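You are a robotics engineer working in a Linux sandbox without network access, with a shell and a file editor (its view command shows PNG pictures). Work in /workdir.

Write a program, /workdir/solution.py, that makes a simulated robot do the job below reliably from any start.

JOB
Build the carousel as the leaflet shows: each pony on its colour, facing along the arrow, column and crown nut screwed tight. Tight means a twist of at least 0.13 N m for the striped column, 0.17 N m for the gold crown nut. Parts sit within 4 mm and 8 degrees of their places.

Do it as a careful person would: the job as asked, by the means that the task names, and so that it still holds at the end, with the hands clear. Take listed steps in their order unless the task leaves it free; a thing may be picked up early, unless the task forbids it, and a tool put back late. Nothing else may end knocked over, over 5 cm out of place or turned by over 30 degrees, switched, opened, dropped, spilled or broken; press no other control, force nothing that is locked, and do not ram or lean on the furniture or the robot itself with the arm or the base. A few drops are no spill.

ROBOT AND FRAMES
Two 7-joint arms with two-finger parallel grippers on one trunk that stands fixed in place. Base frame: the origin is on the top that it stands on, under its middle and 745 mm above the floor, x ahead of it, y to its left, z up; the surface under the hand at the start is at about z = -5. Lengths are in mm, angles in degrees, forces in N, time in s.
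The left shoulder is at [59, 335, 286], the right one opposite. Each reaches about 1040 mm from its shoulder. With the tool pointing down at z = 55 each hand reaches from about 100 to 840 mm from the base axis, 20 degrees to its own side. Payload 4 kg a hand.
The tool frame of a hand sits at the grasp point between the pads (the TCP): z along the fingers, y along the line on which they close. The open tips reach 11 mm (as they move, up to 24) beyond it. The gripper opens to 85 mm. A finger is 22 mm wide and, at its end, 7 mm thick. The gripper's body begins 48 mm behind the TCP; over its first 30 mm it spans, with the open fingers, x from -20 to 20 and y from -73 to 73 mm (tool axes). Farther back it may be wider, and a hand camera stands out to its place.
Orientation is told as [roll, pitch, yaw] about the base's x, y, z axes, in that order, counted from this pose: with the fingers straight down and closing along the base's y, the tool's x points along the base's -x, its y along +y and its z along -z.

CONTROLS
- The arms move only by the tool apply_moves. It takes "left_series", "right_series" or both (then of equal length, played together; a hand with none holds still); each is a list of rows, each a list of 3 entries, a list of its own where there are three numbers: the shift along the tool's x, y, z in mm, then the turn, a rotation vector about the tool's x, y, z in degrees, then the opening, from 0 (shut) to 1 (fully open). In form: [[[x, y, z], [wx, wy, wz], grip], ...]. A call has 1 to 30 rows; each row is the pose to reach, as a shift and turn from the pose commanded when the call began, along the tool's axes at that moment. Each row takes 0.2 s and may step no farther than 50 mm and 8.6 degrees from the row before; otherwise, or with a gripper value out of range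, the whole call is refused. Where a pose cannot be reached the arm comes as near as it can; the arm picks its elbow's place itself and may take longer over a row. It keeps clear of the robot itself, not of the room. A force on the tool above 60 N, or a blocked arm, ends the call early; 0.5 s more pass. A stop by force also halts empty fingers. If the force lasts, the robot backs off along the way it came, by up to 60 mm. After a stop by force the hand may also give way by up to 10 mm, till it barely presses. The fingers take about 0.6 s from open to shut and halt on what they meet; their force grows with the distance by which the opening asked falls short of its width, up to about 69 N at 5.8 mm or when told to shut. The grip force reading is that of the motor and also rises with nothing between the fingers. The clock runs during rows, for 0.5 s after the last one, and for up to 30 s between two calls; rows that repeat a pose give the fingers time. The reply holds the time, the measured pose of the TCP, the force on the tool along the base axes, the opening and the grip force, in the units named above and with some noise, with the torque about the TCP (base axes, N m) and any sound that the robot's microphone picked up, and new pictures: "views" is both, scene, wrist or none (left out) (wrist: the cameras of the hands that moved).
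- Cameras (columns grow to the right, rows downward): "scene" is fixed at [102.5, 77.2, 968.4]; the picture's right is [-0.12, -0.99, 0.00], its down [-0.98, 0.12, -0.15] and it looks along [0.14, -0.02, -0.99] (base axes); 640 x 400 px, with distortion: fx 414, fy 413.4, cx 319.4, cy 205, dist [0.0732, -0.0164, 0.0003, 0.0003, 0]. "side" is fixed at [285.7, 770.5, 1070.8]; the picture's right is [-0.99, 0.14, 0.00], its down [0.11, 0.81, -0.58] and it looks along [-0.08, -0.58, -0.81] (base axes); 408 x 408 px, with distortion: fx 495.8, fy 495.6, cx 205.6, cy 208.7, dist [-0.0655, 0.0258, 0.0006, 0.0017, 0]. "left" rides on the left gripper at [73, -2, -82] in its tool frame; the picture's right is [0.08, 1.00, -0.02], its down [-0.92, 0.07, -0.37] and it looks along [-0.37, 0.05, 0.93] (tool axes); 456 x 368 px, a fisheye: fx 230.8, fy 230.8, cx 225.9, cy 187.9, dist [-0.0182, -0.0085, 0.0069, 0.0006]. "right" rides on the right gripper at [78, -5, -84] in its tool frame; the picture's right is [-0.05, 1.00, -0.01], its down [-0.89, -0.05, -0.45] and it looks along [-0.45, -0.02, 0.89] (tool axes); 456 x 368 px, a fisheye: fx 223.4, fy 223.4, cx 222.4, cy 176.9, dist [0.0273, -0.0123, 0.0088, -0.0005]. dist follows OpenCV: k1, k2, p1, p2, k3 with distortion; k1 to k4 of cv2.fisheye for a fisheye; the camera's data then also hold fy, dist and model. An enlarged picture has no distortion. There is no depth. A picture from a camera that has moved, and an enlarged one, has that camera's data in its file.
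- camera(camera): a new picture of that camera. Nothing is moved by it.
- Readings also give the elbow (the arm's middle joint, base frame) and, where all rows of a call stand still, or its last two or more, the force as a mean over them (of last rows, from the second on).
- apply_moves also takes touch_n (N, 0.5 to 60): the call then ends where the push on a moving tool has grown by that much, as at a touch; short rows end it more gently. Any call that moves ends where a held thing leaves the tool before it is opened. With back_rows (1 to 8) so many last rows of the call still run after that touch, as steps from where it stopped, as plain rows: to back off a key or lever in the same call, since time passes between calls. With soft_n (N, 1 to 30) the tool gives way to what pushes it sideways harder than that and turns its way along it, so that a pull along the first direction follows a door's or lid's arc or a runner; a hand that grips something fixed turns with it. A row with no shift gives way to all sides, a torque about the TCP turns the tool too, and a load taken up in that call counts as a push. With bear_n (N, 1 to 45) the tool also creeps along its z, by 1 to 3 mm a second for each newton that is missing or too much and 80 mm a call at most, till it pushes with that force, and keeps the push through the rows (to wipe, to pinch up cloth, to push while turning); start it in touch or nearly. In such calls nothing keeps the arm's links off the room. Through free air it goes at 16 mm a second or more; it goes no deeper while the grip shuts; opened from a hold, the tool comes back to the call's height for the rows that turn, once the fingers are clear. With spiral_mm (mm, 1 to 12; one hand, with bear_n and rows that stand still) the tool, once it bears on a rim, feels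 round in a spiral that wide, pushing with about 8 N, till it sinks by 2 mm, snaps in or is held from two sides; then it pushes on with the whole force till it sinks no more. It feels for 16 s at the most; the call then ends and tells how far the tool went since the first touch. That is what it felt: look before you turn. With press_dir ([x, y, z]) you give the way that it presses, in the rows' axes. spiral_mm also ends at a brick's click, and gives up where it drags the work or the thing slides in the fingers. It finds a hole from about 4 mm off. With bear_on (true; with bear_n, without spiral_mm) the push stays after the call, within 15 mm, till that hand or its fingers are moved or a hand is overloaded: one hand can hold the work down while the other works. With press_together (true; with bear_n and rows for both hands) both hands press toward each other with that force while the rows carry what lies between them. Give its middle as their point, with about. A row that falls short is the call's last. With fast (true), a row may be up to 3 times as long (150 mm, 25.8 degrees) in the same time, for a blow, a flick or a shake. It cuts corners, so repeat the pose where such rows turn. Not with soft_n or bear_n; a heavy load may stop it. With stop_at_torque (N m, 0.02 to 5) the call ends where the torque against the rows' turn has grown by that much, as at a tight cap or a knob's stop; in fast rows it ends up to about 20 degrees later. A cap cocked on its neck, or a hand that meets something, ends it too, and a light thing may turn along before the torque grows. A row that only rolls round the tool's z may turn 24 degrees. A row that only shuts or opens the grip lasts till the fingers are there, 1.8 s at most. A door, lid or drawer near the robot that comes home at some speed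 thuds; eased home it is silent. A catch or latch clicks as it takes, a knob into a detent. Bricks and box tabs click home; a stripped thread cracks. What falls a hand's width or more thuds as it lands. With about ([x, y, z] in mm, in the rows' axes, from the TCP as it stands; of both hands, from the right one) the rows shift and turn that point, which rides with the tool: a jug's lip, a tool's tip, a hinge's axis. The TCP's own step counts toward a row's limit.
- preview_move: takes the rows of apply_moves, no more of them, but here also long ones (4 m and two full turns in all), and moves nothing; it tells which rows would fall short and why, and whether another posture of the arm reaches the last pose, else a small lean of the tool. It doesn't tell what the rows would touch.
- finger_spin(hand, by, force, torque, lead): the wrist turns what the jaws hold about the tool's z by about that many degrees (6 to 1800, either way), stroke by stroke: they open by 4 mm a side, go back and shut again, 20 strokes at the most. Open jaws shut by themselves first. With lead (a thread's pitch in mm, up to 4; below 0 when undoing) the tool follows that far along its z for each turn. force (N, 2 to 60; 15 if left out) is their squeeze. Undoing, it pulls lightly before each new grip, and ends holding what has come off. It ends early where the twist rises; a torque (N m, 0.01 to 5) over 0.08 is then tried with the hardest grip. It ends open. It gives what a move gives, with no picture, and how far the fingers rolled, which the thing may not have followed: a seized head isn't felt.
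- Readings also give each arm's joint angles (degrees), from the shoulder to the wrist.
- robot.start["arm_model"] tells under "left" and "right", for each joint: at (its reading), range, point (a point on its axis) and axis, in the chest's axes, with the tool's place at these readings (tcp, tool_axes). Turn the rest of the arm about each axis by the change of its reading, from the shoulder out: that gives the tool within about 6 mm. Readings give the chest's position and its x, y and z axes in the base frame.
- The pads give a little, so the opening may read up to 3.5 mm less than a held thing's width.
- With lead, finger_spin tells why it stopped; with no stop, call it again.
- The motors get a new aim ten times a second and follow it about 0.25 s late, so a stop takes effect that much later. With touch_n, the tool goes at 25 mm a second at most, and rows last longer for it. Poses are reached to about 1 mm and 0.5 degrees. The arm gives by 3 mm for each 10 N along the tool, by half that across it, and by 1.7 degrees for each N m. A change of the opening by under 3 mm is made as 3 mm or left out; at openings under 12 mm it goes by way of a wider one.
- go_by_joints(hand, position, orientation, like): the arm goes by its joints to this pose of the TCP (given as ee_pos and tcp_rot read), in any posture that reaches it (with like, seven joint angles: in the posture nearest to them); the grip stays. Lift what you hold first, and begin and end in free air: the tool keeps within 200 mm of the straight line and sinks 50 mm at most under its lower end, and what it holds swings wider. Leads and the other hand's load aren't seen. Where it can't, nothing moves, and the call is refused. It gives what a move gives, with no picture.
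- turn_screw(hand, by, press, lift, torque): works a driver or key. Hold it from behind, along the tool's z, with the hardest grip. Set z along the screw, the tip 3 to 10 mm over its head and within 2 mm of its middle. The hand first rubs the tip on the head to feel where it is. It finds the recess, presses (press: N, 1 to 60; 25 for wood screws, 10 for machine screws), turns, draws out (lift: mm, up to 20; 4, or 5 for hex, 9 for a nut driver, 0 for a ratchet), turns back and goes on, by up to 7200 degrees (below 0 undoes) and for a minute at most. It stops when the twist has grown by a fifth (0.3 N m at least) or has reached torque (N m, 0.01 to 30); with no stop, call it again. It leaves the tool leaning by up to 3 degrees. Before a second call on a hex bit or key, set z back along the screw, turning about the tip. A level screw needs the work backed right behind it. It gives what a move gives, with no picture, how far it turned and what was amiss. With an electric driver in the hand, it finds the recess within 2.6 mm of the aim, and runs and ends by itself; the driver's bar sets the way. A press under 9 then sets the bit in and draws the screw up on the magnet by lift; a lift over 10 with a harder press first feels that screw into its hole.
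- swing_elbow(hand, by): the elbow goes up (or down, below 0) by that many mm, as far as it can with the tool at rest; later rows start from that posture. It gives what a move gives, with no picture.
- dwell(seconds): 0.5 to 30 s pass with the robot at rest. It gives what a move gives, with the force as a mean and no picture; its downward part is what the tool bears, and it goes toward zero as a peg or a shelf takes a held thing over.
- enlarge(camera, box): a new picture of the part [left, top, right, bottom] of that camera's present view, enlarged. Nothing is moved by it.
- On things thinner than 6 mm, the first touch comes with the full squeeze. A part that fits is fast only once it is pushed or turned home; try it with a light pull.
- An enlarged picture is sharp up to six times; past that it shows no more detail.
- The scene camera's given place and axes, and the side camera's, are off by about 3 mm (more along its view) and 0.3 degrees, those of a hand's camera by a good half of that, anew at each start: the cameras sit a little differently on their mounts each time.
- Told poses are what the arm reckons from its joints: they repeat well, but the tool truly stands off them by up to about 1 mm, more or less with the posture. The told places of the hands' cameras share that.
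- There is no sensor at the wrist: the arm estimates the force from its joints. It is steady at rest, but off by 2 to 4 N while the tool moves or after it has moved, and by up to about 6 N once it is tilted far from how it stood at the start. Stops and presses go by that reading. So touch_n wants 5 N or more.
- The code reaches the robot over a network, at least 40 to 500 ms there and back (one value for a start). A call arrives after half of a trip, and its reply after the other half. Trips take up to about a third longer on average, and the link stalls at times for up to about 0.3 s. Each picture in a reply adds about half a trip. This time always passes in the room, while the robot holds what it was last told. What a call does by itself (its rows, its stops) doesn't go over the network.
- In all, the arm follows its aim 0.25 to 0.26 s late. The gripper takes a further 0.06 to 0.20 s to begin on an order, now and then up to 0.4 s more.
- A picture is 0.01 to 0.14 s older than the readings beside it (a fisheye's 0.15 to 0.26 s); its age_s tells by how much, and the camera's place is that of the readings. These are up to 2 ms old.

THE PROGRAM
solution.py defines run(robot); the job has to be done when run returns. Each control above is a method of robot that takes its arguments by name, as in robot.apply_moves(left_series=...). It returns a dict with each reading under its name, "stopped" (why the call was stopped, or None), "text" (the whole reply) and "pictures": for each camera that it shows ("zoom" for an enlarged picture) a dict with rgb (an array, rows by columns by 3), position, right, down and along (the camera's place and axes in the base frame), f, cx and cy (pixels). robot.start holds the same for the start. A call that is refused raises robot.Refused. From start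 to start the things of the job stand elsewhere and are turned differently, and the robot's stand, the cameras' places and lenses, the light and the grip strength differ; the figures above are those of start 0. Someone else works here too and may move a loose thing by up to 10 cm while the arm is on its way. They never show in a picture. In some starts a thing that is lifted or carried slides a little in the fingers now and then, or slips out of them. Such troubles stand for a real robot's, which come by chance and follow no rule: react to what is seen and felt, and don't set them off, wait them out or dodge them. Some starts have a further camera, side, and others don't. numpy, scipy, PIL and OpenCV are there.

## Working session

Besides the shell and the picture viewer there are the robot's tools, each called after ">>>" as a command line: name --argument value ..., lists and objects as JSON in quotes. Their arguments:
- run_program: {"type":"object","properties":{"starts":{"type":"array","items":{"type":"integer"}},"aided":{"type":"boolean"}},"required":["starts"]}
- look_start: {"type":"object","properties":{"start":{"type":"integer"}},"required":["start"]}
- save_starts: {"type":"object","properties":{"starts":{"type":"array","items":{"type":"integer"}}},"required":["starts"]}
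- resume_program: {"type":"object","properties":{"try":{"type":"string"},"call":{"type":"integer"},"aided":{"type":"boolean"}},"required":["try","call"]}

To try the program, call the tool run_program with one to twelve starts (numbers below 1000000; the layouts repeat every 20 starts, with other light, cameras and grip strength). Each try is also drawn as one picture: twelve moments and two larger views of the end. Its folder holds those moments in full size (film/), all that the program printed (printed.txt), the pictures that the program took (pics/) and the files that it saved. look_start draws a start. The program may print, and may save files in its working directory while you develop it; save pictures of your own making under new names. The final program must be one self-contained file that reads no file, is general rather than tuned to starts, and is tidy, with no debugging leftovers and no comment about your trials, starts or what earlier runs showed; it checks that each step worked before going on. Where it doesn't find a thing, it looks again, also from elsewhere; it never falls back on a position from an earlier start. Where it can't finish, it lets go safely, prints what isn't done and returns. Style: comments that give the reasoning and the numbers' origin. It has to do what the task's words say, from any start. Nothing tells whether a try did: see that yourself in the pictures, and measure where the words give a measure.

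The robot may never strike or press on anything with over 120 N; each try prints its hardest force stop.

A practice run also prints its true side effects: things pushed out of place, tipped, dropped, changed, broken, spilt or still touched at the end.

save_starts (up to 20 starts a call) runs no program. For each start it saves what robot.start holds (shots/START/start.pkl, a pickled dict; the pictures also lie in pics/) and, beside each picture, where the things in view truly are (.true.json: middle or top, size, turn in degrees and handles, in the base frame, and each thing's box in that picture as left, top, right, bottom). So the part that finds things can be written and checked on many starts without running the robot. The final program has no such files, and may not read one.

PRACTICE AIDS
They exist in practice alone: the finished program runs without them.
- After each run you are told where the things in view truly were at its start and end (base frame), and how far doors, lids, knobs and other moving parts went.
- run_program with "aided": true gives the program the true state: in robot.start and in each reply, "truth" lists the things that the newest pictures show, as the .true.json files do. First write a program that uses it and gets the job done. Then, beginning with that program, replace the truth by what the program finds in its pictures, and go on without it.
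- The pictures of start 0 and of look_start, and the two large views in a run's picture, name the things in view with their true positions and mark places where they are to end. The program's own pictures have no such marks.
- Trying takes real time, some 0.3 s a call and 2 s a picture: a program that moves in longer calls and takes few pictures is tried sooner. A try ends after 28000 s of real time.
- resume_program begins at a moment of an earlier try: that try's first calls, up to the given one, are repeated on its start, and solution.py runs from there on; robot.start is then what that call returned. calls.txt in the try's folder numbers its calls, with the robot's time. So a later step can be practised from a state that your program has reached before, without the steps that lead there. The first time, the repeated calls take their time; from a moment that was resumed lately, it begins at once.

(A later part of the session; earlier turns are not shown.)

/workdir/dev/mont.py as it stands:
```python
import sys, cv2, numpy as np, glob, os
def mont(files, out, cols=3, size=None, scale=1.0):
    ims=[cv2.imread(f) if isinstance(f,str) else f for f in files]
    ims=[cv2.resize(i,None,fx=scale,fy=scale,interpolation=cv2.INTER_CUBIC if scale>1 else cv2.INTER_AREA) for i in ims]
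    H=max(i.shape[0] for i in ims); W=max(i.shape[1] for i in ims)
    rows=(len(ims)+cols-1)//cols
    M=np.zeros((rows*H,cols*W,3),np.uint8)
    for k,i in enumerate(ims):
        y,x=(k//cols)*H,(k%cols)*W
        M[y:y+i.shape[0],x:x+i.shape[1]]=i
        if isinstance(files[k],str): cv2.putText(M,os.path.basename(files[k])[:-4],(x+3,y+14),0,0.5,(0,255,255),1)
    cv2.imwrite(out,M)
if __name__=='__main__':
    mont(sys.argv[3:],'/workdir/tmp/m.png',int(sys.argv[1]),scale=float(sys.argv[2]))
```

View /workdir/tmp/m.png

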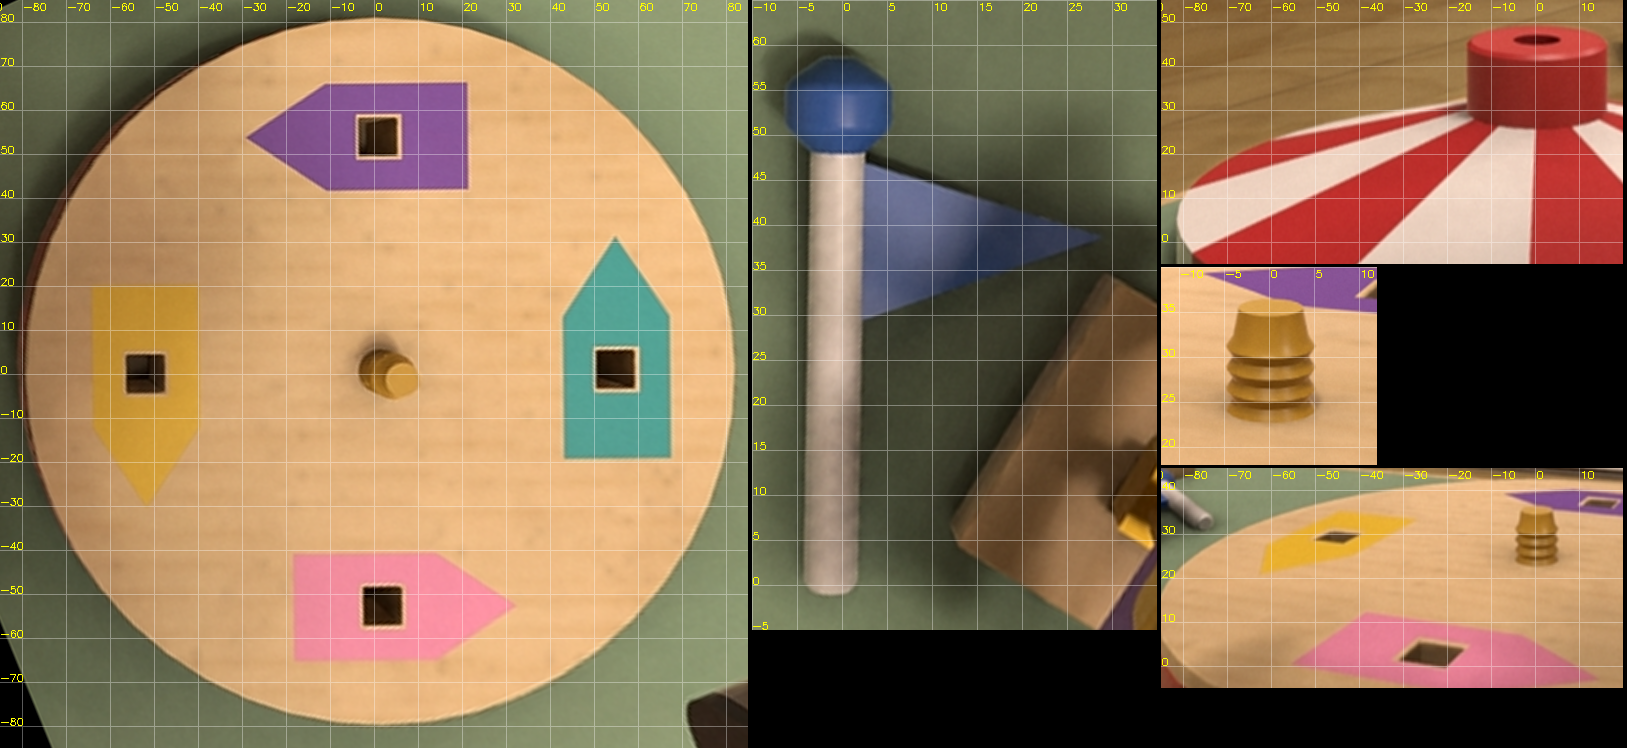

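View /workdir/tmp/m1.png

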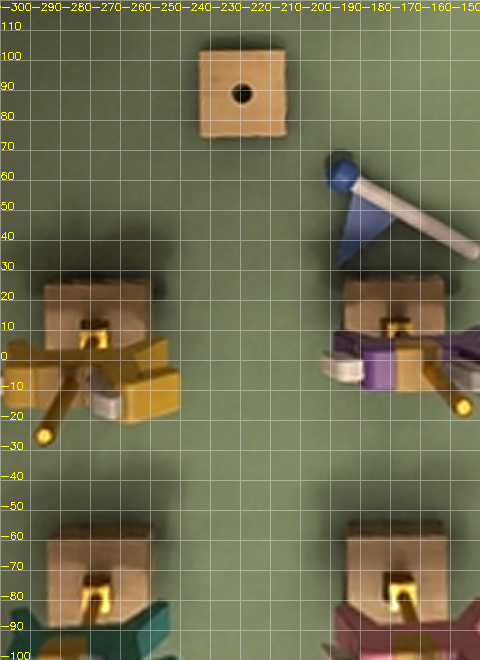

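```bash
cd /workdir && ls -la . src dev runs && cat src/a_geometry.py && nproc && free -g
```

```text
.:
total 52
drwxr-xr-x  9 agent agent  4096 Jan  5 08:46 .
drwxr-xr-x 22 root  root   4096 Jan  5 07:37 ..
drwxr-xr-x  2 agent agent  4096 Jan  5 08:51 dev
drwxr-xr-x  2 agent agent  4096 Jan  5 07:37 pics
drwxr-xr-x 18 agent agent  4096 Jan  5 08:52 runs
drwxr-xr-x 22 agent agent  4096 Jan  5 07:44 shots
-rw-r--r--  1 agent agent 10055 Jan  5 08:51 solution.py
drwxr-xr-x  2 agent agent  4096 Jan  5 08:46 src
drwxr-xr-x  3 agent agent  4096 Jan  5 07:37 start0
drwxr-xr-x  2 agent agent  4096 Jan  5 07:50 tmp

dev:
total 68
drwxr-xr-x 2 agent agent 4096 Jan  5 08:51 .
drwxr-xr-x 9 agent agent 4096 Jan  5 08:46 ..
-rw-r--r-- 1 agent agent 5054 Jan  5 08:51 arm0.py
-rw-r--r-- 1 agent agent 9416 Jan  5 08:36 base.py
-rw-r--r-- 1 agent agent 1356 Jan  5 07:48 e1.py
-rw-r--r-- 1 agent agent 1882 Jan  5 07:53 e2.py
-rw-r--r-- 1 agent agent 1604 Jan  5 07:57 e3.py
-rw-r--r-- 1 agent agent 1245 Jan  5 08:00 e4.py
-rw-r--r-- 1 agent agent  778 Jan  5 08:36 e5.py
-rw-r--r-- 1 agent agent 3176 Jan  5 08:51 e6.py
-rw-r--r-- 1 agent agent  780 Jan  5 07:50 mont.py
-rw-r--r-- 1 agent agent  916 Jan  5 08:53 ms.py
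-rw-r--r-- 1 agent agent 1163 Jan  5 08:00 rect.py
-rw-r--r-- 1 agent agent 1682 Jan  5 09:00 t1.py

runs:
total 72
drwxr-xr-x 18 agent agent 4096 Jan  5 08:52 .
drwxr-xr-x  9 agent agent 4096 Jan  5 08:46 ..
drwxr-xr-x  4 agent agent 4096 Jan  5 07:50 002_start0
drwxr-xr-x  4 agent agent 4096 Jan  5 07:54 003_start0
drwxr-xr-x  4 agent agent 4096 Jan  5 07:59 004_start0
drwxr-xr-x  4 agent agent 4096 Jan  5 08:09 005_start0
drwxr-xr-x  4 agent agent 4096 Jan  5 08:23 006_start0
drwxr-xr-x  4 agent agent 4096 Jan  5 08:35 007_start0
drwxr-xr-x  4 agent agent 4096 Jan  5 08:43 008_start0
drwxr-xr-x  4 agent agent 4096 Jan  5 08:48 009_start0
drwxr-xr-x  4 agent agent 4096 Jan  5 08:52 010_start1
drwxr-xr-x  4 agent agent 4096 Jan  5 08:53 010_start14
drwxr-xr-x  4 agent agent 4096 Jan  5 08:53 010_start15
drwxr-xr-x  4 agent agent 4096 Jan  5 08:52 010_start19
drwxr-xr-x  4 agent agent 4096 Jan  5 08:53 010_start2
drwxr-xr-x  4 agent agent 4096 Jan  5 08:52 010_start4
drwxr-xr-x  4 agent agent 4096 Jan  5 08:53 010_start5
drwxr-xr-x  4 agent agent 4096 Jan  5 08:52 010_start9

src:
total 12
drwxr-xr-x 2 agent agent 4096 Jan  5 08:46 .
drwxr-xr-x 9 agent agent 4096 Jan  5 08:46 ..
-rw-r--r-- 1 agent agent 1825 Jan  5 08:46 a_geometry.py
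import itertools
import math

import cv2
import numpy as np
from scipy.spatial import ConvexHull
from scipy.spatial.transform import Rotation

X, Y, Z = np.eye(3)


class Setback(Exception):
    """A step did not work; it may be tried again."""


# ---------------------------------------------------------------- geometry
# Poses are 4 x 4 matrices; lengths are in mm and angles in degrees.

def unit(v):
    return np.asarray(v, float) / np.linalg.norm(v, axis=-1, keepdims=True)


def frame(origin=(0, 0, 0), axes=np.eye(3)):
    pose = np.eye(4)
    pose[:3, :3], pose[:3, 3] = axes, origin
    return pose


def shift(x=0.0, y=0.0, z=0.0):
    return frame((x, y, z))


def turn(axis, degrees):
    return frame(axes=Rotation.from_rotvec(unit(axis) * degrees, degrees=True).as_matrix())


def inverse(pose):
    return frame(-pose[:3, :3].T @ pose[:3, 3], pose[:3, :3].T)


def place(pose, points):
    return np.asarray(points) @ pose[:3, :3].T + pose[:3, 3]


def turn_vector(pose):
    return Rotation.from_matrix(pose[:3, :3]).as_rotvec(degrees=True)


def apart(a, b):
    """Distance and angle between two poses."""
    step = inverse(a) @ b
    return np.linalg.norm(step[:3, 3]), np.linalg.norm(turn_vector(step))


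def between(a, b, share):
    step = inverse(a) @ b
    axes = Rotation.from_rotvec(turn_vector(step) * share, degrees=True).as_matrix()
    return a @ frame(step[:3, 3] * share, axes)


def heading(pose):
    return math.degrees(math.atan2(pose[1, 0], pose[0, 0]))


def lean(pose):
    return math.degrees(math.acos(np.clip(pose[2, 2], -1, 1)))


def wrap(degrees, period=360.0):
    return (degrees + period / 2) % period - period / 2


def upright(origin, degrees=0.0):
    return frame(origin) @ turn(Z, degrees)


POINTING_DOWN = turn(Y, 180)    # the tool's axes at roll = pitch = yaw = 0
2
               total        used        free      shared  buff/cache   available
Mem:               3           0           3           0           0           3
Swap:              0           0           0
```

```bash
cd /workdir && cat dev/arm0.py && cat dev/e6.py && cat dev/ms.py && cat dev/rect.py
```

```text
class Chain:
    def __init__(self, start, side):
        model = start["arm_model"][side]
        link = frame(start["chest position"], np.array(start["chest axes"]).T)
        self.points, self.axes = [], []
        for point, axis, at in zip(model["point"], model["axis"], model["at"]):
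            self.points.append(place(link, point))
            self.axes.append(unit(link[:3, :3] @ axis))
            link = link @ frame(point) @ turn(axis, -at) @ inverse(frame(point))
        self.tool = link @ frame(model["tcp"], Rotation.from_matrix(np.array(model["tool_axes"]).T).as_matrix())
        self.low, self.high = np.array(model["range"]).T
        self.signs = np.sign(np.sum(self.axes, axis=1))
        self.shoulder = np.r_[self.points[0][:2], self.points[1][2]]
        self.upper, self.fore, self.hand = np.diff([p[2] for p in self.points[1::2]] + [self.tool[2, 3]])

    def forward(self, joints):
        link = np.eye(4)
        for point, axis, angle in zip(self.points, self.axes, joints):
            link = link @ frame(point) @ turn(axis, angle) @ frame(-point)
        return link @ self.tool

    def posture(self, pose):
        reach = place(pose, -self.hand * Z) - self.shoulder
        span = np.linalg.norm(reach)
        bend = (span**2 - self.upper**2 - self.fore**2) / (2 * self.upper * self.fore)
        if abs(bend) >= 1:
            return None, math.inf
        bend, ahead = math.acos(bend), reach / span
        foot = (span**2 + self.upper**2 - self.fore**2) / (2 * span)
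        swing = np.arange(-30.0, 31.0, 10.0)
        out = Rotation.from_rotvec(np.outer(swing, ahead), degrees=True).apply(unit(Z - ahead[2] * ahead))
        along = (foot * ahead + math.sqrt(self.upper**2 - foot**2) * out) / self.upper
        hinge = np.cross(out, ahead)
        shoulder = np.stack([np.cross(hinge, along), hinge, along], -1)
        fore = shoulder @ Rotation.from_rotvec(bend * Y).as_matrix()
        wrist = fore.transpose(0, 2, 1) @ pose[:3, :3] @ self.tool[:3, :3].T

        def zyz(m, s):
            return np.c_[np.arctan2(s * m[:, 1, 2], s * m[:, 0, 2]), s * np.arccos(np.clip(m[:, 2, 2], -1, 1)),
                         np.arctan2(s * m[:, 2, 1], -s * m[:, 2, 0])]

        joints = np.c_[zyz(shoulder, np.where(shoulder[:, 2, 0] < 0, 1, -1)), np.full(len(swing), bend), zyz(wrist, 1)]
        joints = np.degrees(joints) * self.signs
        room = np.minimum(joints - self.low, self.high - joints) / [15, 10, 15, 3, 15, 6, 15]
        strain = np.where(room.min(1) > 1, np.maximum(0, 3 - room).sum(1) + np.abs(swing) / 10, math.inf)
        return joints[strain.argmin()], strain.min()


class Arm:
    def __init__(self, robot, side):
        self.robot, self.side = robot, side
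        self.chain = Chain(robot.start, side)
        self.read(robot.start)
        self.opening = 85.0
        pic = robot.start["pictures"][side]
        self.lens = pic
        self.mount = inverse(self.pose) @ frame(pic["position"], np.c_[pic["right"], pic["down"], pic["along"]])

    def read(self, reply):
        s = self.side
        axes = Rotation.from_euler("xyz", reply[s + "_tcp_rot"], degrees=True).as_matrix()
        self.pose = frame(reply[s + "_ee_pos"], axes) @ POINTING_DOWN
        self.width = reply[s + "_grip_width"]
        self.joints = np.array(reply[s + "_joint angles"])
        self.clock = reply["clock"]
        return reply

    def follow(self, poses, **options):
        steps, last = [], self.pose
        for pose in poses:
            far, angle = apart(last, pose)
            count = max(1, math.ceil(far / 45), math.ceil(angle / 7.5))
            steps += [between(last, pose, (k + 1) / count) for k in range(count)]
            last = pose
        origin = self.pose
        while steps:
            some, steps = steps[:22], steps[22:]
            rows = [[(inverse(origin) @ p)[:3, 3].tolist(), turn_vector(inverse(origin) @ p).tolist(), self.opening / 85] for p in some]
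            reply = self.read(self.robot.apply_moves(**{self.side + "_series": rows}, **options))
            if reply["stopped"]:
                print("STOP", reply["stopped"]); break
            origin = some[-1]
        return reply

    def travel(self, goal, height=230):
        t0 = self.clock
        a = shift(z=max(0, height - self.pose[2, 3])) @ self.pose
        b = shift(z=max(0, height - goal[2, 3])) @ goal
        qb, strain = self.chain.posture(b)
        if a[2, 3] > self.pose[2, 3] + 1: self.follow([a])
        try:
            self.read(self.robot.go_by_joints(hand=self.side, position=b[:3, 3].tolist(), like=qb.tolist(),
                orientation=Rotation.from_matrix((b @ POINTING_DOWN)[:3, :3]).as_euler("xyz", degrees=True).tolist()))
        except self.robot.Refused as e:
            print(e); return
        if b[2, 3] > goal[2, 3]: self.follow([goal])
        if apart(self.pose, goal)[0] > 2 or np.abs(self.chain.posture(goal)[0] - self.joints).max() > 25: print(self.side, np.round(apart(self.pose, goal), 2), self.chain.posture(goal)[0].round(0), self.joints.round(0))
import pickle
np.set_printoptions(precision=2, suppress=True, linewidth=200)
SAVED = {}
def project(pic, P):
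    d = np.asarray(P, float) - np.asarray(pic["position"])
    x, y, z = d @ np.asarray(pic["right"]), d @ np.asarray(pic["down"]), d @ np.asarray(pic["along"])
    if pic.get("model") == "fisheye":
        r = np.hypot(x, y) + 1e-9; t = np.arctan2(r, z); k = pic["dist"]
        s = t * (1 + k[0] * t**2 + k[1] * t**4 + k[2] * t**6) / r
    else:
        s = 1 / z
    return np.stack([pic["cx"] + pic["f"] * x * s, pic["cy"] + pic["f"] * y * s], -1)
def zoom(robot, name, cam, pic, P, half, arm=None):
    u, v = project(pic, P)
    h = pic["f"] * half / np.linalg.norm(np.asarray(P) - pic["position"])
    H, W = pic["rgb"].shape[:2]
    box = [int(round(b)) for b in [max(0, u - h), max(0, v - h), min(W, u + h), min(H, v + h)]]
    try: r = robot.enlarge(camera=cam, box=box)
    except robot.Refused as e:
        print(name, box, e); return
    SAVED[name] = dict(r["pictures"]["zoom"], truth=r["truth"], camera=cam, box=box, tool=arm and arm.pose, width=arm and arm.width)
def hz(a, name, P, half):
    c = a.pose @ a.mount
    zoom(a.robot, name, a.side, dict(a.lens, position=c[:3, 3], right=c[:3, 0], down=c[:3, 1], along=c[:3, 2]), P, half, a)
def run(robot):
    L, R = Arm(robot, "left"), Arm(robot, "right")
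    T = lambda k: [t for t in robot.start["truth"] if k in t["name"]][0]
    C = lambda k: np.array(T(k)["centre"])
    down = lambda p, yaw: upright(p, yaw) @ POINTING_DOWN
    park = {L: down([200, 572, 380], 150), R: down([200, -572, 380], -150)}
    for a in (L, R): a.travel(park[a], 330)
    sc = robot.start["pictures"]["scene"]
    B = upright(C("board"), T("board")["yaw"])
    zoom(robot, "s_all", "scene", sc, [300, 0, 0], 480)
    zoom(robot, "s_left", "scene", sc, place(B, [-220, 20, 0]), 190)
    zoom(robot, "s_right", "scene", sc, place(B, [170, -70, 0]), 230)
    zoom(robot, "s_leaf", "scene", sc, C("leaflet"), 170)
    pl = C("platform")
    for a, s in ((R, -1), (L, 1)):
        n = a.side[0]
        a.travel(down(pl + [-50, -s * 30, 170], 180 - s * 40))
        hz(a, n + "_plat1", pl, 100)
        hz(a, n + "_fing", place(a.pose, [0, 0, 5]), 62)
        hz(a, n + "_f1", place(a.pose, [0, 45, 2]), 20)
        hz(a, n + "_f2", place(a.pose, [0, -45, 2]), 20)
        if a is R: hz(a, "r_col1", C("column"), 80); hz(a, "r_can1", C("canopy"), 100)
        else: hz(a, "l_ponies", place(B, [-220, -30, 40]), 110)
        a.travel(down(pl + [-40, s * 70, 170], 180 + s * 30))
        hz(a, n + "_plat2", pl, 100)
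        if a is R:
            hz(a, "r_col2", C("column"), 80); hz(a, "r_can2", C("canopy"), 100)
            p = C("nut") + [0, 30, 200]
            if a.chain.posture(down(p, 180))[1] < 9: a.travel(down(p, 180))
            hz(a, "r_nut", C("nut"), 50)
        else:
            a.travel(down(place(B, [-200, 0, 220]), 180))
            hz(a, "l_wide", place(B, [-220, 10, 0]), 170)
            hz(a, "l_pen", C("pennant"), 55)
            hz(a, "l_yel", C("yellow"), 55)
            hz(a, "l_teal", C("teal"), 55)
        if a is R: a.travel(park[a], 330)
    pickle.dump(SAVED, open("saved.pkl", "wb"))
# montage of saved pictures: ms.py RUN[:start],... cols scale rot names...
import sys, pickle, cv2, glob, fnmatch
sys.path.insert(0,'/workdir/dev')
from mont import mont
def dirs(spec):
    out=[]
    for rid in spec.split(','):
        a,_,b=rid.partition(':')
        out+=sorted(glob.glob(f'/workdir/runs/{int(a):03d}_start{b or "*"}'),key=lambda d:int(d.split('start')[-1]))
    return out
if __name__=='__main__':
  ims=[]
  for run in dirs(sys.argv[1]):
    S=pickle.load(open(run+'/saved.pkl','rb'))
    for pat in sys.argv[5:]:
        for n in S:
            if fnmatch.fnmatch(n,pat) and 'rgb' in S[n]:
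                im=S[n]['rgb'][:,:,::-1].copy()
                if sys.argv[4]=='1': im=im[::-1,::-1].copy()
                cv2.putText(im,run.split('start')[-1]+' '+n,(3,20),0,0.8,(0,255,255),2)
                ims.append(im)
  mont(ims,'/workdir/tmp/m.png',int(sys.argv[2]),scale=float(sys.argv[3]))
import sys,glob; sys.path.insert(0,'/workdir/dev')
from base import *
from mont import mont
def load(rid):
    return pickle.load(open(sorted(glob.glob(f'/workdir/runs/{int(rid):03d}_*'))[0]+'/saved.pkl','rb'))
def rect(pic,o,e1,e2,ur,vr,s=6,g=10,gain=1.0):
    u=np.arange(ur[0],ur[1],1/s); v=np.arange(vr[1],vr[0],-1/s)
    P=np.asarray(o,float)+u[None,:,None]*np.asarray(e1)+v[:,None,None]*np.asarray(e2)
    uv=project(pic,P).astype(np.float32)
    im=cv2.remap(pic['rgb'][:,:,::-1].copy(),uv[...,0],uv[...,1],cv2.INTER_CUBIC)
    im=np.clip(im*gain,0,255).astype(np.uint8)
    ov=im.copy()
    for a in range(-500,500,g):
        x=int(round((a-ur[0])*s)); y=int(round((vr[1]-a)*s))
        cv2.line(ov,(x,0),(x,im.shape[0]),(255,255,255),1); cv2.line(ov,(0,y),(im.shape[1],y),(255,255,255),1)
    im=cv2.addWeighted(im,0.65,ov,0.35,0)
    for a in range(-500,500,g):
        x=int(round((a-ur[0])*s)); y=int(round((vr[1]-a)*s))
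        cv2.putText(im,str(a),(x+1,10),0,0.35,(0,255,255),1); cv2.putText(im,str(a),(0,y-1),0,0.35,(0,255,255),1)
    return im
def facing(pic,o):
    d=np.asarray(o,float)-pic['position']; d[2]=0
    return unit(np.cross(d,UP))
```

```bash
cd /workdir && python3 dev/ms.py 9,10 3 0.8 0 s_all && cat dev/base.py && cat shots/3/pics/000_scene.true.json | head -c 3000
```

```text
import math
import pickle
import cv2
import numpy as np
from scipy.spatial.transform import Rotation as Rot

np.set_printoptions(precision=2, suppress=True, linewidth=200)
DOWN = np.diag([-1.0, 1.0, -1.0])
UP = np.array([0.0, 0.0, 1.0])

def unit(v):
    v = np.asarray(v, float)
    return v / np.linalg.norm(v)

def turn(axis, deg):
    return Rot.from_rotvec(unit(axis) * math.radians(deg)).as_matrix()

def from_rpy(rpy):
    return Rot.from_euler("xyz", rpy, degrees=True).as_matrix() @ DOWN

def to_rpy(R):
    return Rot.from_matrix(R @ DOWN).as_euler("xyz", degrees=True)

class Hand:
    def __init__(self, robot, side):
        self.robot, self.side = robot, side
        self.read(robot.start)
        self.grip = min(1.0, self.width / 85)
    def read(self, r):
        s = self.side
        self.last = r
        self.p = np.array(r[s + "_ee_pos"], float)
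        self.R = from_rpy(r[s + "_tcp_rot"])
        self.width = r[s + "_grip_width"]
        self.force = np.array(r[s + "_wrist_force"], float)
        self.torque = np.array(r[s + "_ft_torque"], float)
        self.q = np.array(r[s + "_joint angles"], float)
        return r
    def rows(self, p, R, grip=None, step=45.0, astep=8.0):
        g = self.grip if grip is None else grip
        d = self.R.T @ (np.asarray(p, float) - self.p)
        w = Rot.from_matrix(self.R.T @ R).as_rotvec(degrees=True)
        n = max(1, math.ceil(np.linalg.norm(d) / step), math.ceil(np.linalg.norm(w) / astep))
        return [[(d * k / n).tolist(), (w * k / n).tolist(), g] for k in range(1, n + 1)]
    def play(self, rows, **kw):
        self.grip = rows[-1][2]
        return self.read(self.robot.apply_moves(**{self.side + "_series": rows}, **kw))
    def move(self, p=None, R=None, grip=None, step=45.0, astep=8.0, **kw):
        p = self.p.copy() if p is None else p
        R = self.R.copy() if R is None else R
        while True:
            rows = self.rows(p, R, grip, step, astep)
            r = self.play(rows[:30], **kw)
            if r["stopped"]: print(self.side, "STOP", r["stopped"])
            if len(rows) <= 30 or r["stopped"]:
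                return r
    def jaws(self, mm):
        return self.play([[[0, 0, 0], [0, 0, 0], mm / 85.0]])
    def show(self, tag=""):
        print(tag, self.side, "p", self.p.round(1), "rpy", to_rpy(self.R).round(1), "w", self.width, "F", self.force, "T", self.torque, "q7", self.q[6], "t", self.last["clock"])

def project(pic, P):
    P = np.asarray(P, float)
    d = P - np.asarray(pic["position"])
    x, y, z = d @ np.asarray(pic["right"]), d @ np.asarray(pic["down"]), d @ np.asarray(pic["along"])
    model = pic.get("model")
    k = pic.get("dist")
    if model == "fisheye":
        r = np.hypot(x, y) + 1e-9
        t = np.arctan2(r, z)
        s = t * (1 + k[0] * t**2 + k[1] * t**4 + k[2] * t**6 + k[3] * t**8) / r
        a, b = x * s, y * s
    else:
        a, b = x / z, y / z
        if model == "radial":
            r2 = a * a + b * b
            s = 1 + k[0] * r2 + k[1] * r2**2 + k[4] * r2**3
            a, b = a * s + 2 * k[2] * a * b + k[3] * (r2 + 2 * a * a), b * s + k[2] * (r2 + 2 * b * b) + 2 * k[3] * a * b
    return np.stack([pic["cx"] + pic["f"] * a, pic["cy"] + pic.get("fy", pic["f"]) * b], -1)

def truth(r, key):
    for t in r["truth"]:
        if key in t["name"]:
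            return t

SAVED = {}
def keep(name, r, cam=None):
    pic = r["pictures"][cam or list(r["pictures"])[0]]
    SAVED[name] = dict(pic, readings={k: v for k, v in r.items() if k != "pictures"})
    pickle.dump(SAVED, open("saved.pkl", "wb"))
    return pic

def zoom_at(robot, cam, pic, P, half):
    u, v = project(pic, P)
    h = pic["f"] * half / np.linalg.norm(np.asarray(P) - pic["position"])
    H, W = pic["rgb"].shape[:2]
    box = [max(0, u - h), max(0, v - h), min(W, u + h), min(H, v + h)]
    return robot.enlarge(camera=cam, box=[int(round(b)) for b in box])

def cam_in_tool(robot, side):
    s = robot.start
    pic = s["pictures"][side] if side in s["pictures"] else robot.camera(camera=side)["pictures"][side]
    R = from_rpy(s[side + "_tcp_rot"]); p = np.array(s[side + "_ee_pos"])
    return dict(pic, position=R.T @ (pic["position"] - p), right=R.T @ pic["right"], down=R.T @ pic["down"], along=R.T @ pic["along"])

def cam_now(h):
    if not hasattr(h, "cam"): h.cam = cam_in_tool(h.robot, h.side)
    c = h.cam
    return dict(c, position=h.p + h.R @ c["position"], right=h.R @ c["right"], down=h.R @ c["down"], along=h.R @ c["along"])

def hz(h, name, P, half):
    return keep(name, zoom_at(h.robot, h.side, cam_now(h), P, half))

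def turns(axis, rad):
    """Rotation matrices about one axis for an array of angles."""
    return Rot.from_rotvec(np.outer(rad, axis)).as_matrix()

class Chain:
    def __init__(self, start, side):
        model = start["arm_model"][side]
        R, t = np.array(start["chest axes"]).T, np.array(start["chest position"])
        self.points, self.axes = [], []
        for point, axis, at in zip(model["point"], model["axis"], model["at"]):
            self.points.append(R @ point + t)
            self.axes.append(unit(R @ axis))
            back = turn(axis, -at)
            t, R = t + R @ (point - back @ point), R @ back
        self.tcp, self.tool = R @ model["tcp"] + t, R @ np.array(model["tool_axes"]).T
        self.low, self.high = np.array(model["range"]).T
        self.signs = np.sign(np.sum(self.axes, axis=1))
        self.shoulder = np.r_[self.points[0][:2], self.points[1][2]]
        self.upper = self.points[3][2] - self.points[1][2]
        self.fore = self.points[5][2] - self.points[3][2]
        self.palm = self.tcp[2] - self.points[5][2]

    def forward(self, q):
        q = np.radians(np.atleast_2d(q))
        R, t = np.tile(np.eye(3), (len(q), 1, 1)), np.zeros((len(q), 3))
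        joints = []
        for point, axis, angle in zip(self.points, self.axes, q.T):
            joints.append(R @ point + t)
            step = turns(axis, angle)
            t, R = t + np.einsum("nij,nj->ni", R, point - step @ point), R @ step
        return R @ self.tcp + t, R @ self.tool, joints[3], joints[5]

    def postures(self, p, R, swivels=np.arange(-90, 91, 7.5)):
        reach = p - R[:, 2] * self.palm - self.shoulder
        span = np.linalg.norm(reach)
        bend = (span**2 - self.upper**2 - self.fore**2) / (2 * self.upper * self.fore)
        if abs(bend) >= 1:
            return np.zeros((0, 7)), np.zeros(0)
        n = reach / span
        foot = (span**2 + self.upper**2 - self.fore**2) / (2 * span)
        swivels = np.asarray(swivels, float)
        out = turns(n, np.radians(swivels)) @ unit(UP - n[2] * n)
        z = (foot * n + math.sqrt(self.upper**2 - foot**2) * out) / self.upper
        y = np.cross(out, n)
        A = np.stack([np.cross(y, z), y, z], -1)
        B = (A @ turns([0, 1, 0], [math.acos(bend)])).transpose(0, 2, 1) @ R @ self.tool.T
        def zyz(M, s):
            return np.c_[np.arctan2(s * M[:, 1, 2], s * M[:, 0, 2]), s * np.arccos(np.clip(M[:, 2, 2], -1, 1)), np.arctan2(s * M[:, 2, 1], -s * M[:, 2, 0])]
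        q = np.vstack([np.c_[zyz(A, a), np.full(len(A), math.acos(bend)), zyz(B, b)] for a in (1, -1) for b in (1, -1)])
        q = np.degrees(q) * self.signs
        ok = ((q > self.low) & (q < self.high)).all(1)
        return q[ok], np.tile(swivels, 4)[ok]

def best_q(ch, p, R):
    q, sw = ch.postures(np.asarray(p, float), R)
    if not len(q): return None
    room = np.minimum(q - ch.low, ch.high - q)
    cost = (np.maximum(0, 25 - room)**2).sum(1) / 5 + np.abs(sw) + 0.2 * np.abs(q[:, [0, 2, 4]]).sum(1)
    return q[cost.argmin()]

def jgo(h, p, R):
    if not hasattr(h, "chain"): h.chain = Chain(h.robot.start, h.side)
    q = best_q(h.chain, p, R)
    if q is None:
        print("no posture", p, to_rpy(R)); return False
    try:
        r = h.read(h.robot.go_by_joints(hand=h.side, position=[float(x) for x in p], orientation=to_rpy(R).tolist(), like=q.tolist()))
    except h.robot.Refused as e:
        print("refused", e); return False
    print("jgo", h.side, q.round(0), h.q.round(0), (h.p - p).round(1), r["text"].split("clock")[0], r["clock"])
    return True

def look_pose(h, P, dist, az, elev, off=0.0):
    """camera at azimuth az, elevation elev from P, under the tool; the target lies off degrees below the tool's z"""
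    cam_now(h)
    R = from_rpy([0, -(90 - elev + off), az + 180])
    a, e = math.radians(az), math.radians(elev)
    C = np.asarray(P) + dist * np.array([math.cos(a) * math.cos(e), math.sin(a) * math.cos(e), math.sin(e)])
    return C - R @ h.cam["position"], R

def say(h, r, tag=""):
    h.read(r)
    print(tag, "|", r["text"].split("clock")[0].strip(), "|", r["stopped"], "|", {k: v for k, v in r.items() if not k.startswith(("left", "right", "chest")) and k not in ("text", "stopped", "pictures", "truth", "clock")})
    h.show("   ")
STILL = lambda h, n=2: [[[0, 0, 0], [0, 0, 0], h.grip]] * n
def tr(robot, *keys):
    r = robot.camera(camera="scene")
    for k in keys:
        t = truth(r, k)
        print("   truth", k, t and (t["centre"], t["yaw"], t["tilt"]))
    return r
def extra(r):
    return {k: v for k, v in r.items() if not k.startswith(("left", "right", "chest")) and k not in ("text", "stopped", "pictures", "truth", "clock")}
def unload(H):
    for _ in range(3):
        f = H.force[2]
        if abs(f) < 2.5: break
        H.play([[[0, 0, -0.3 * f], [0, 0, 0], H.grip]])
{"time_s": 0.0, "things": [{"name": "pink carousel pony", "centre": [285.0, 174.0, 46.0], "size": [57.0, 12.0, 100.0], "yaw": -86.0, "tilt": 3, "foot_top_z": [-5.0, 98.0], "box": [250, 179, 273, 193]}, {"name": "teal carousel pony", "centre": [197.0, 265.0, 46.0], "size": [57.0, 12.0, 100.0], "yaw": -86.0, "tilt": 4, "foot_top_z": [-5.0, 98.0], "box": [203, 203, 226, 216]}, {"name": "purple carousel pony", "centre": [204.0, 169.0, 46.0], "size": [57.0, 12.0, 100.0], "yaw": -86.0, "tilt": 3, "foot_top_z": [-5.0, 98.0], "box": [241, 210, 265, 224]}, {"name": "yellow carousel pony", "centre": [279.0, 270.0, 46.0], "size": [57.0, 12.0, 100.0], "yaw": -86.0, "tilt": 3, "foot_top_z": [-5.0, 98.0],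 "box": [212, 171, 235, 186]}, {"name": "striped canopy", "centre": [340.0, -161.0, 20.0], "size": [153.0, 153.0, 46.0], "yaw": 85.0, "tilt": 0, "foot_top_z": [-4.0, 43.0], "box": [366, 177, 427, 236]}, {"name": "blue pennant", "centre": [273.0, 333.0, -3.0], "size": [35.0, 12.0, 61.0], "yaw": -50.0, "tilt": 81, "foot_top_z": [-15.0, 10.0], "box": [194, 175, 210, 194]}, {"name": "striped column", "centre": [215.0, -136.0, 63.0], "size": [29.0, 29.0, 134.0], "yaw": -117.0, "tilt": 0, "foot_top_z": [-4.0, 130.0], "box": [369, 235, 384, 256]}, {"name": "gold crown nut", "centre": [191.0, -211.0, 9.0], "size": [26.0, 26.0, 33.0], "yaw": -89.0, "tilt": 90, "foot_top_z": [-4.0, 23.0], "box": [397, 259, 412, 271]}, {"name": "carousel leaflet", "centre": [560.0, -6.0, 123.0], "size": [420.0, 193.0, 265.0], "yaw": -87.0, "tilt": 0, "foot_top_z": [-9.0, 256.0], "box": [274, 27, 460, 166]}, {"name": "pink t-shirt", "centre": [349.0, -458.0, 23.0], "corners": [[387.0, -357.0, -8.0], [255.0, -535.0, -6.0], [305.0, -562.0, -6.0], [464.0, -403.0, -1.0]], "top_z": 102.0, "own_corners": [[360.0, -537.0, -8.0], [346.0, -465.0, -8.0], [444.0, -402.0, -8.0], [277.0, -518.0, -8.0]], "lies_open": 0.2, "neck": [366.0, -373.0, -4.0], "box": [474, 186, 541, 265]}, {"name": "green work board", "centre": [287.0, 14.0, 0.0], "size": [636.0, 270.0, 19.0], "yaw": -86.0, "tilt": 0, "foot_top_z": [-9.0, 10.0], "box": [190, 140, 455, 284]}, {"name": "carousel platform", "centre": [267.0, 12.0, 14.0], "size": [154.0, 154.0, 35.0], "yaw": -86.0, "tilt": 0, "foot_top_z": [-4.0, 31.0], "box": [291, 184, 354, 245]}]}
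```

View /workdir/tmp/m.png

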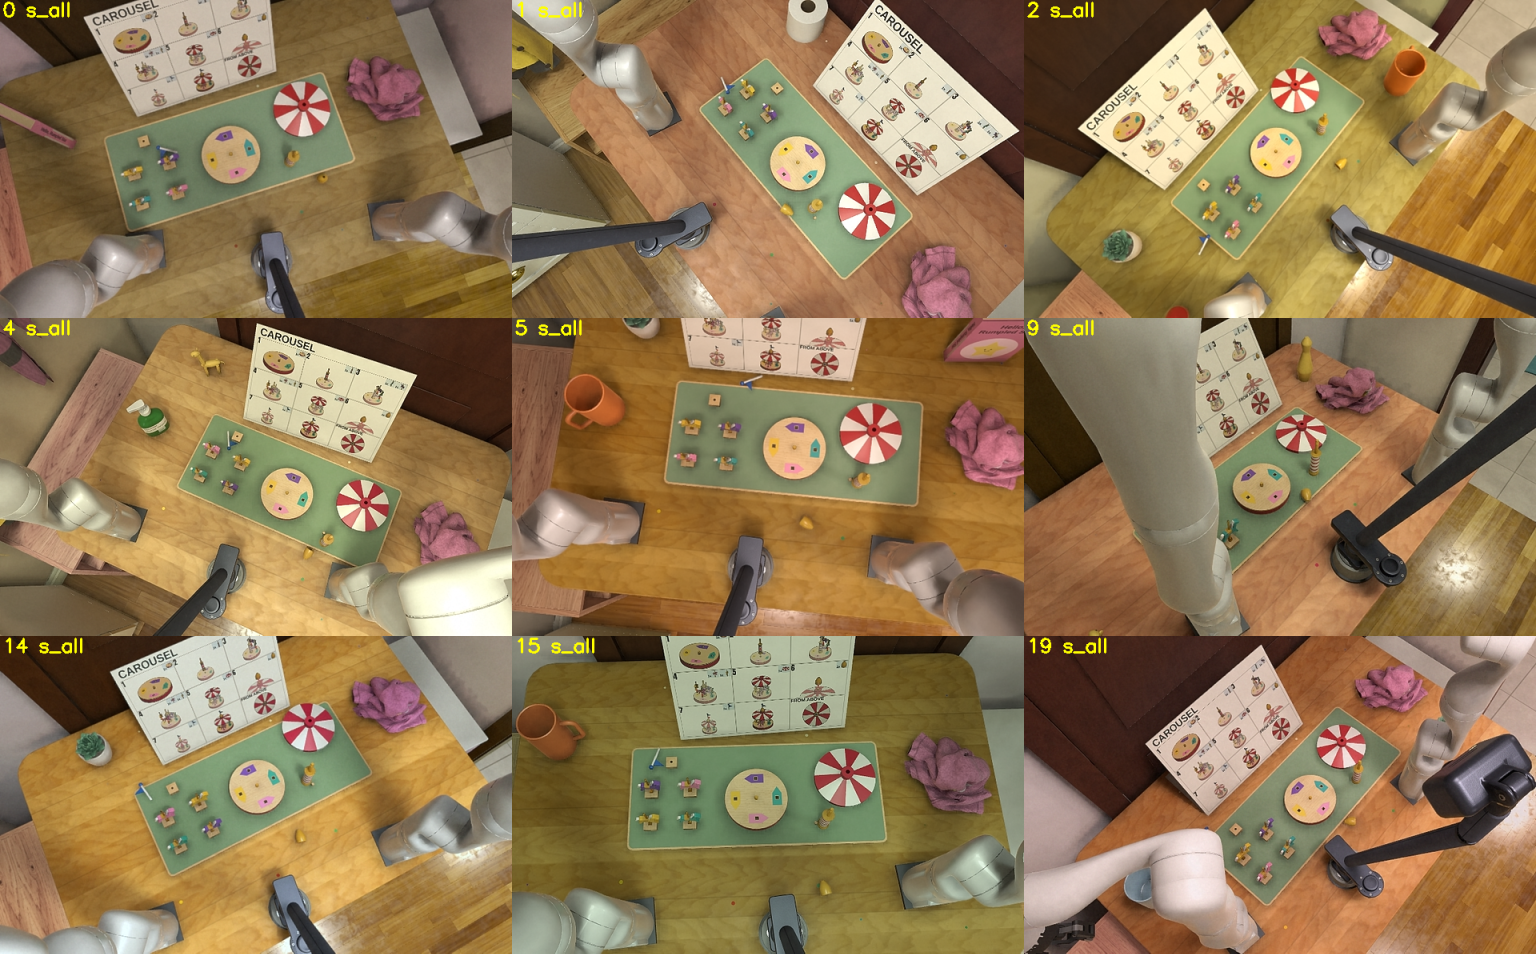

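```bash
cd /workdir && python3 dev/ms.py 10:1,10:5,10:15 6 0.62 0 r_plat1 r_fing r_col1 r_can1 r_nut l_pen l_ponies l_wide l_yel l_teal r_col2 l_f1
```

```text
(no output)
```

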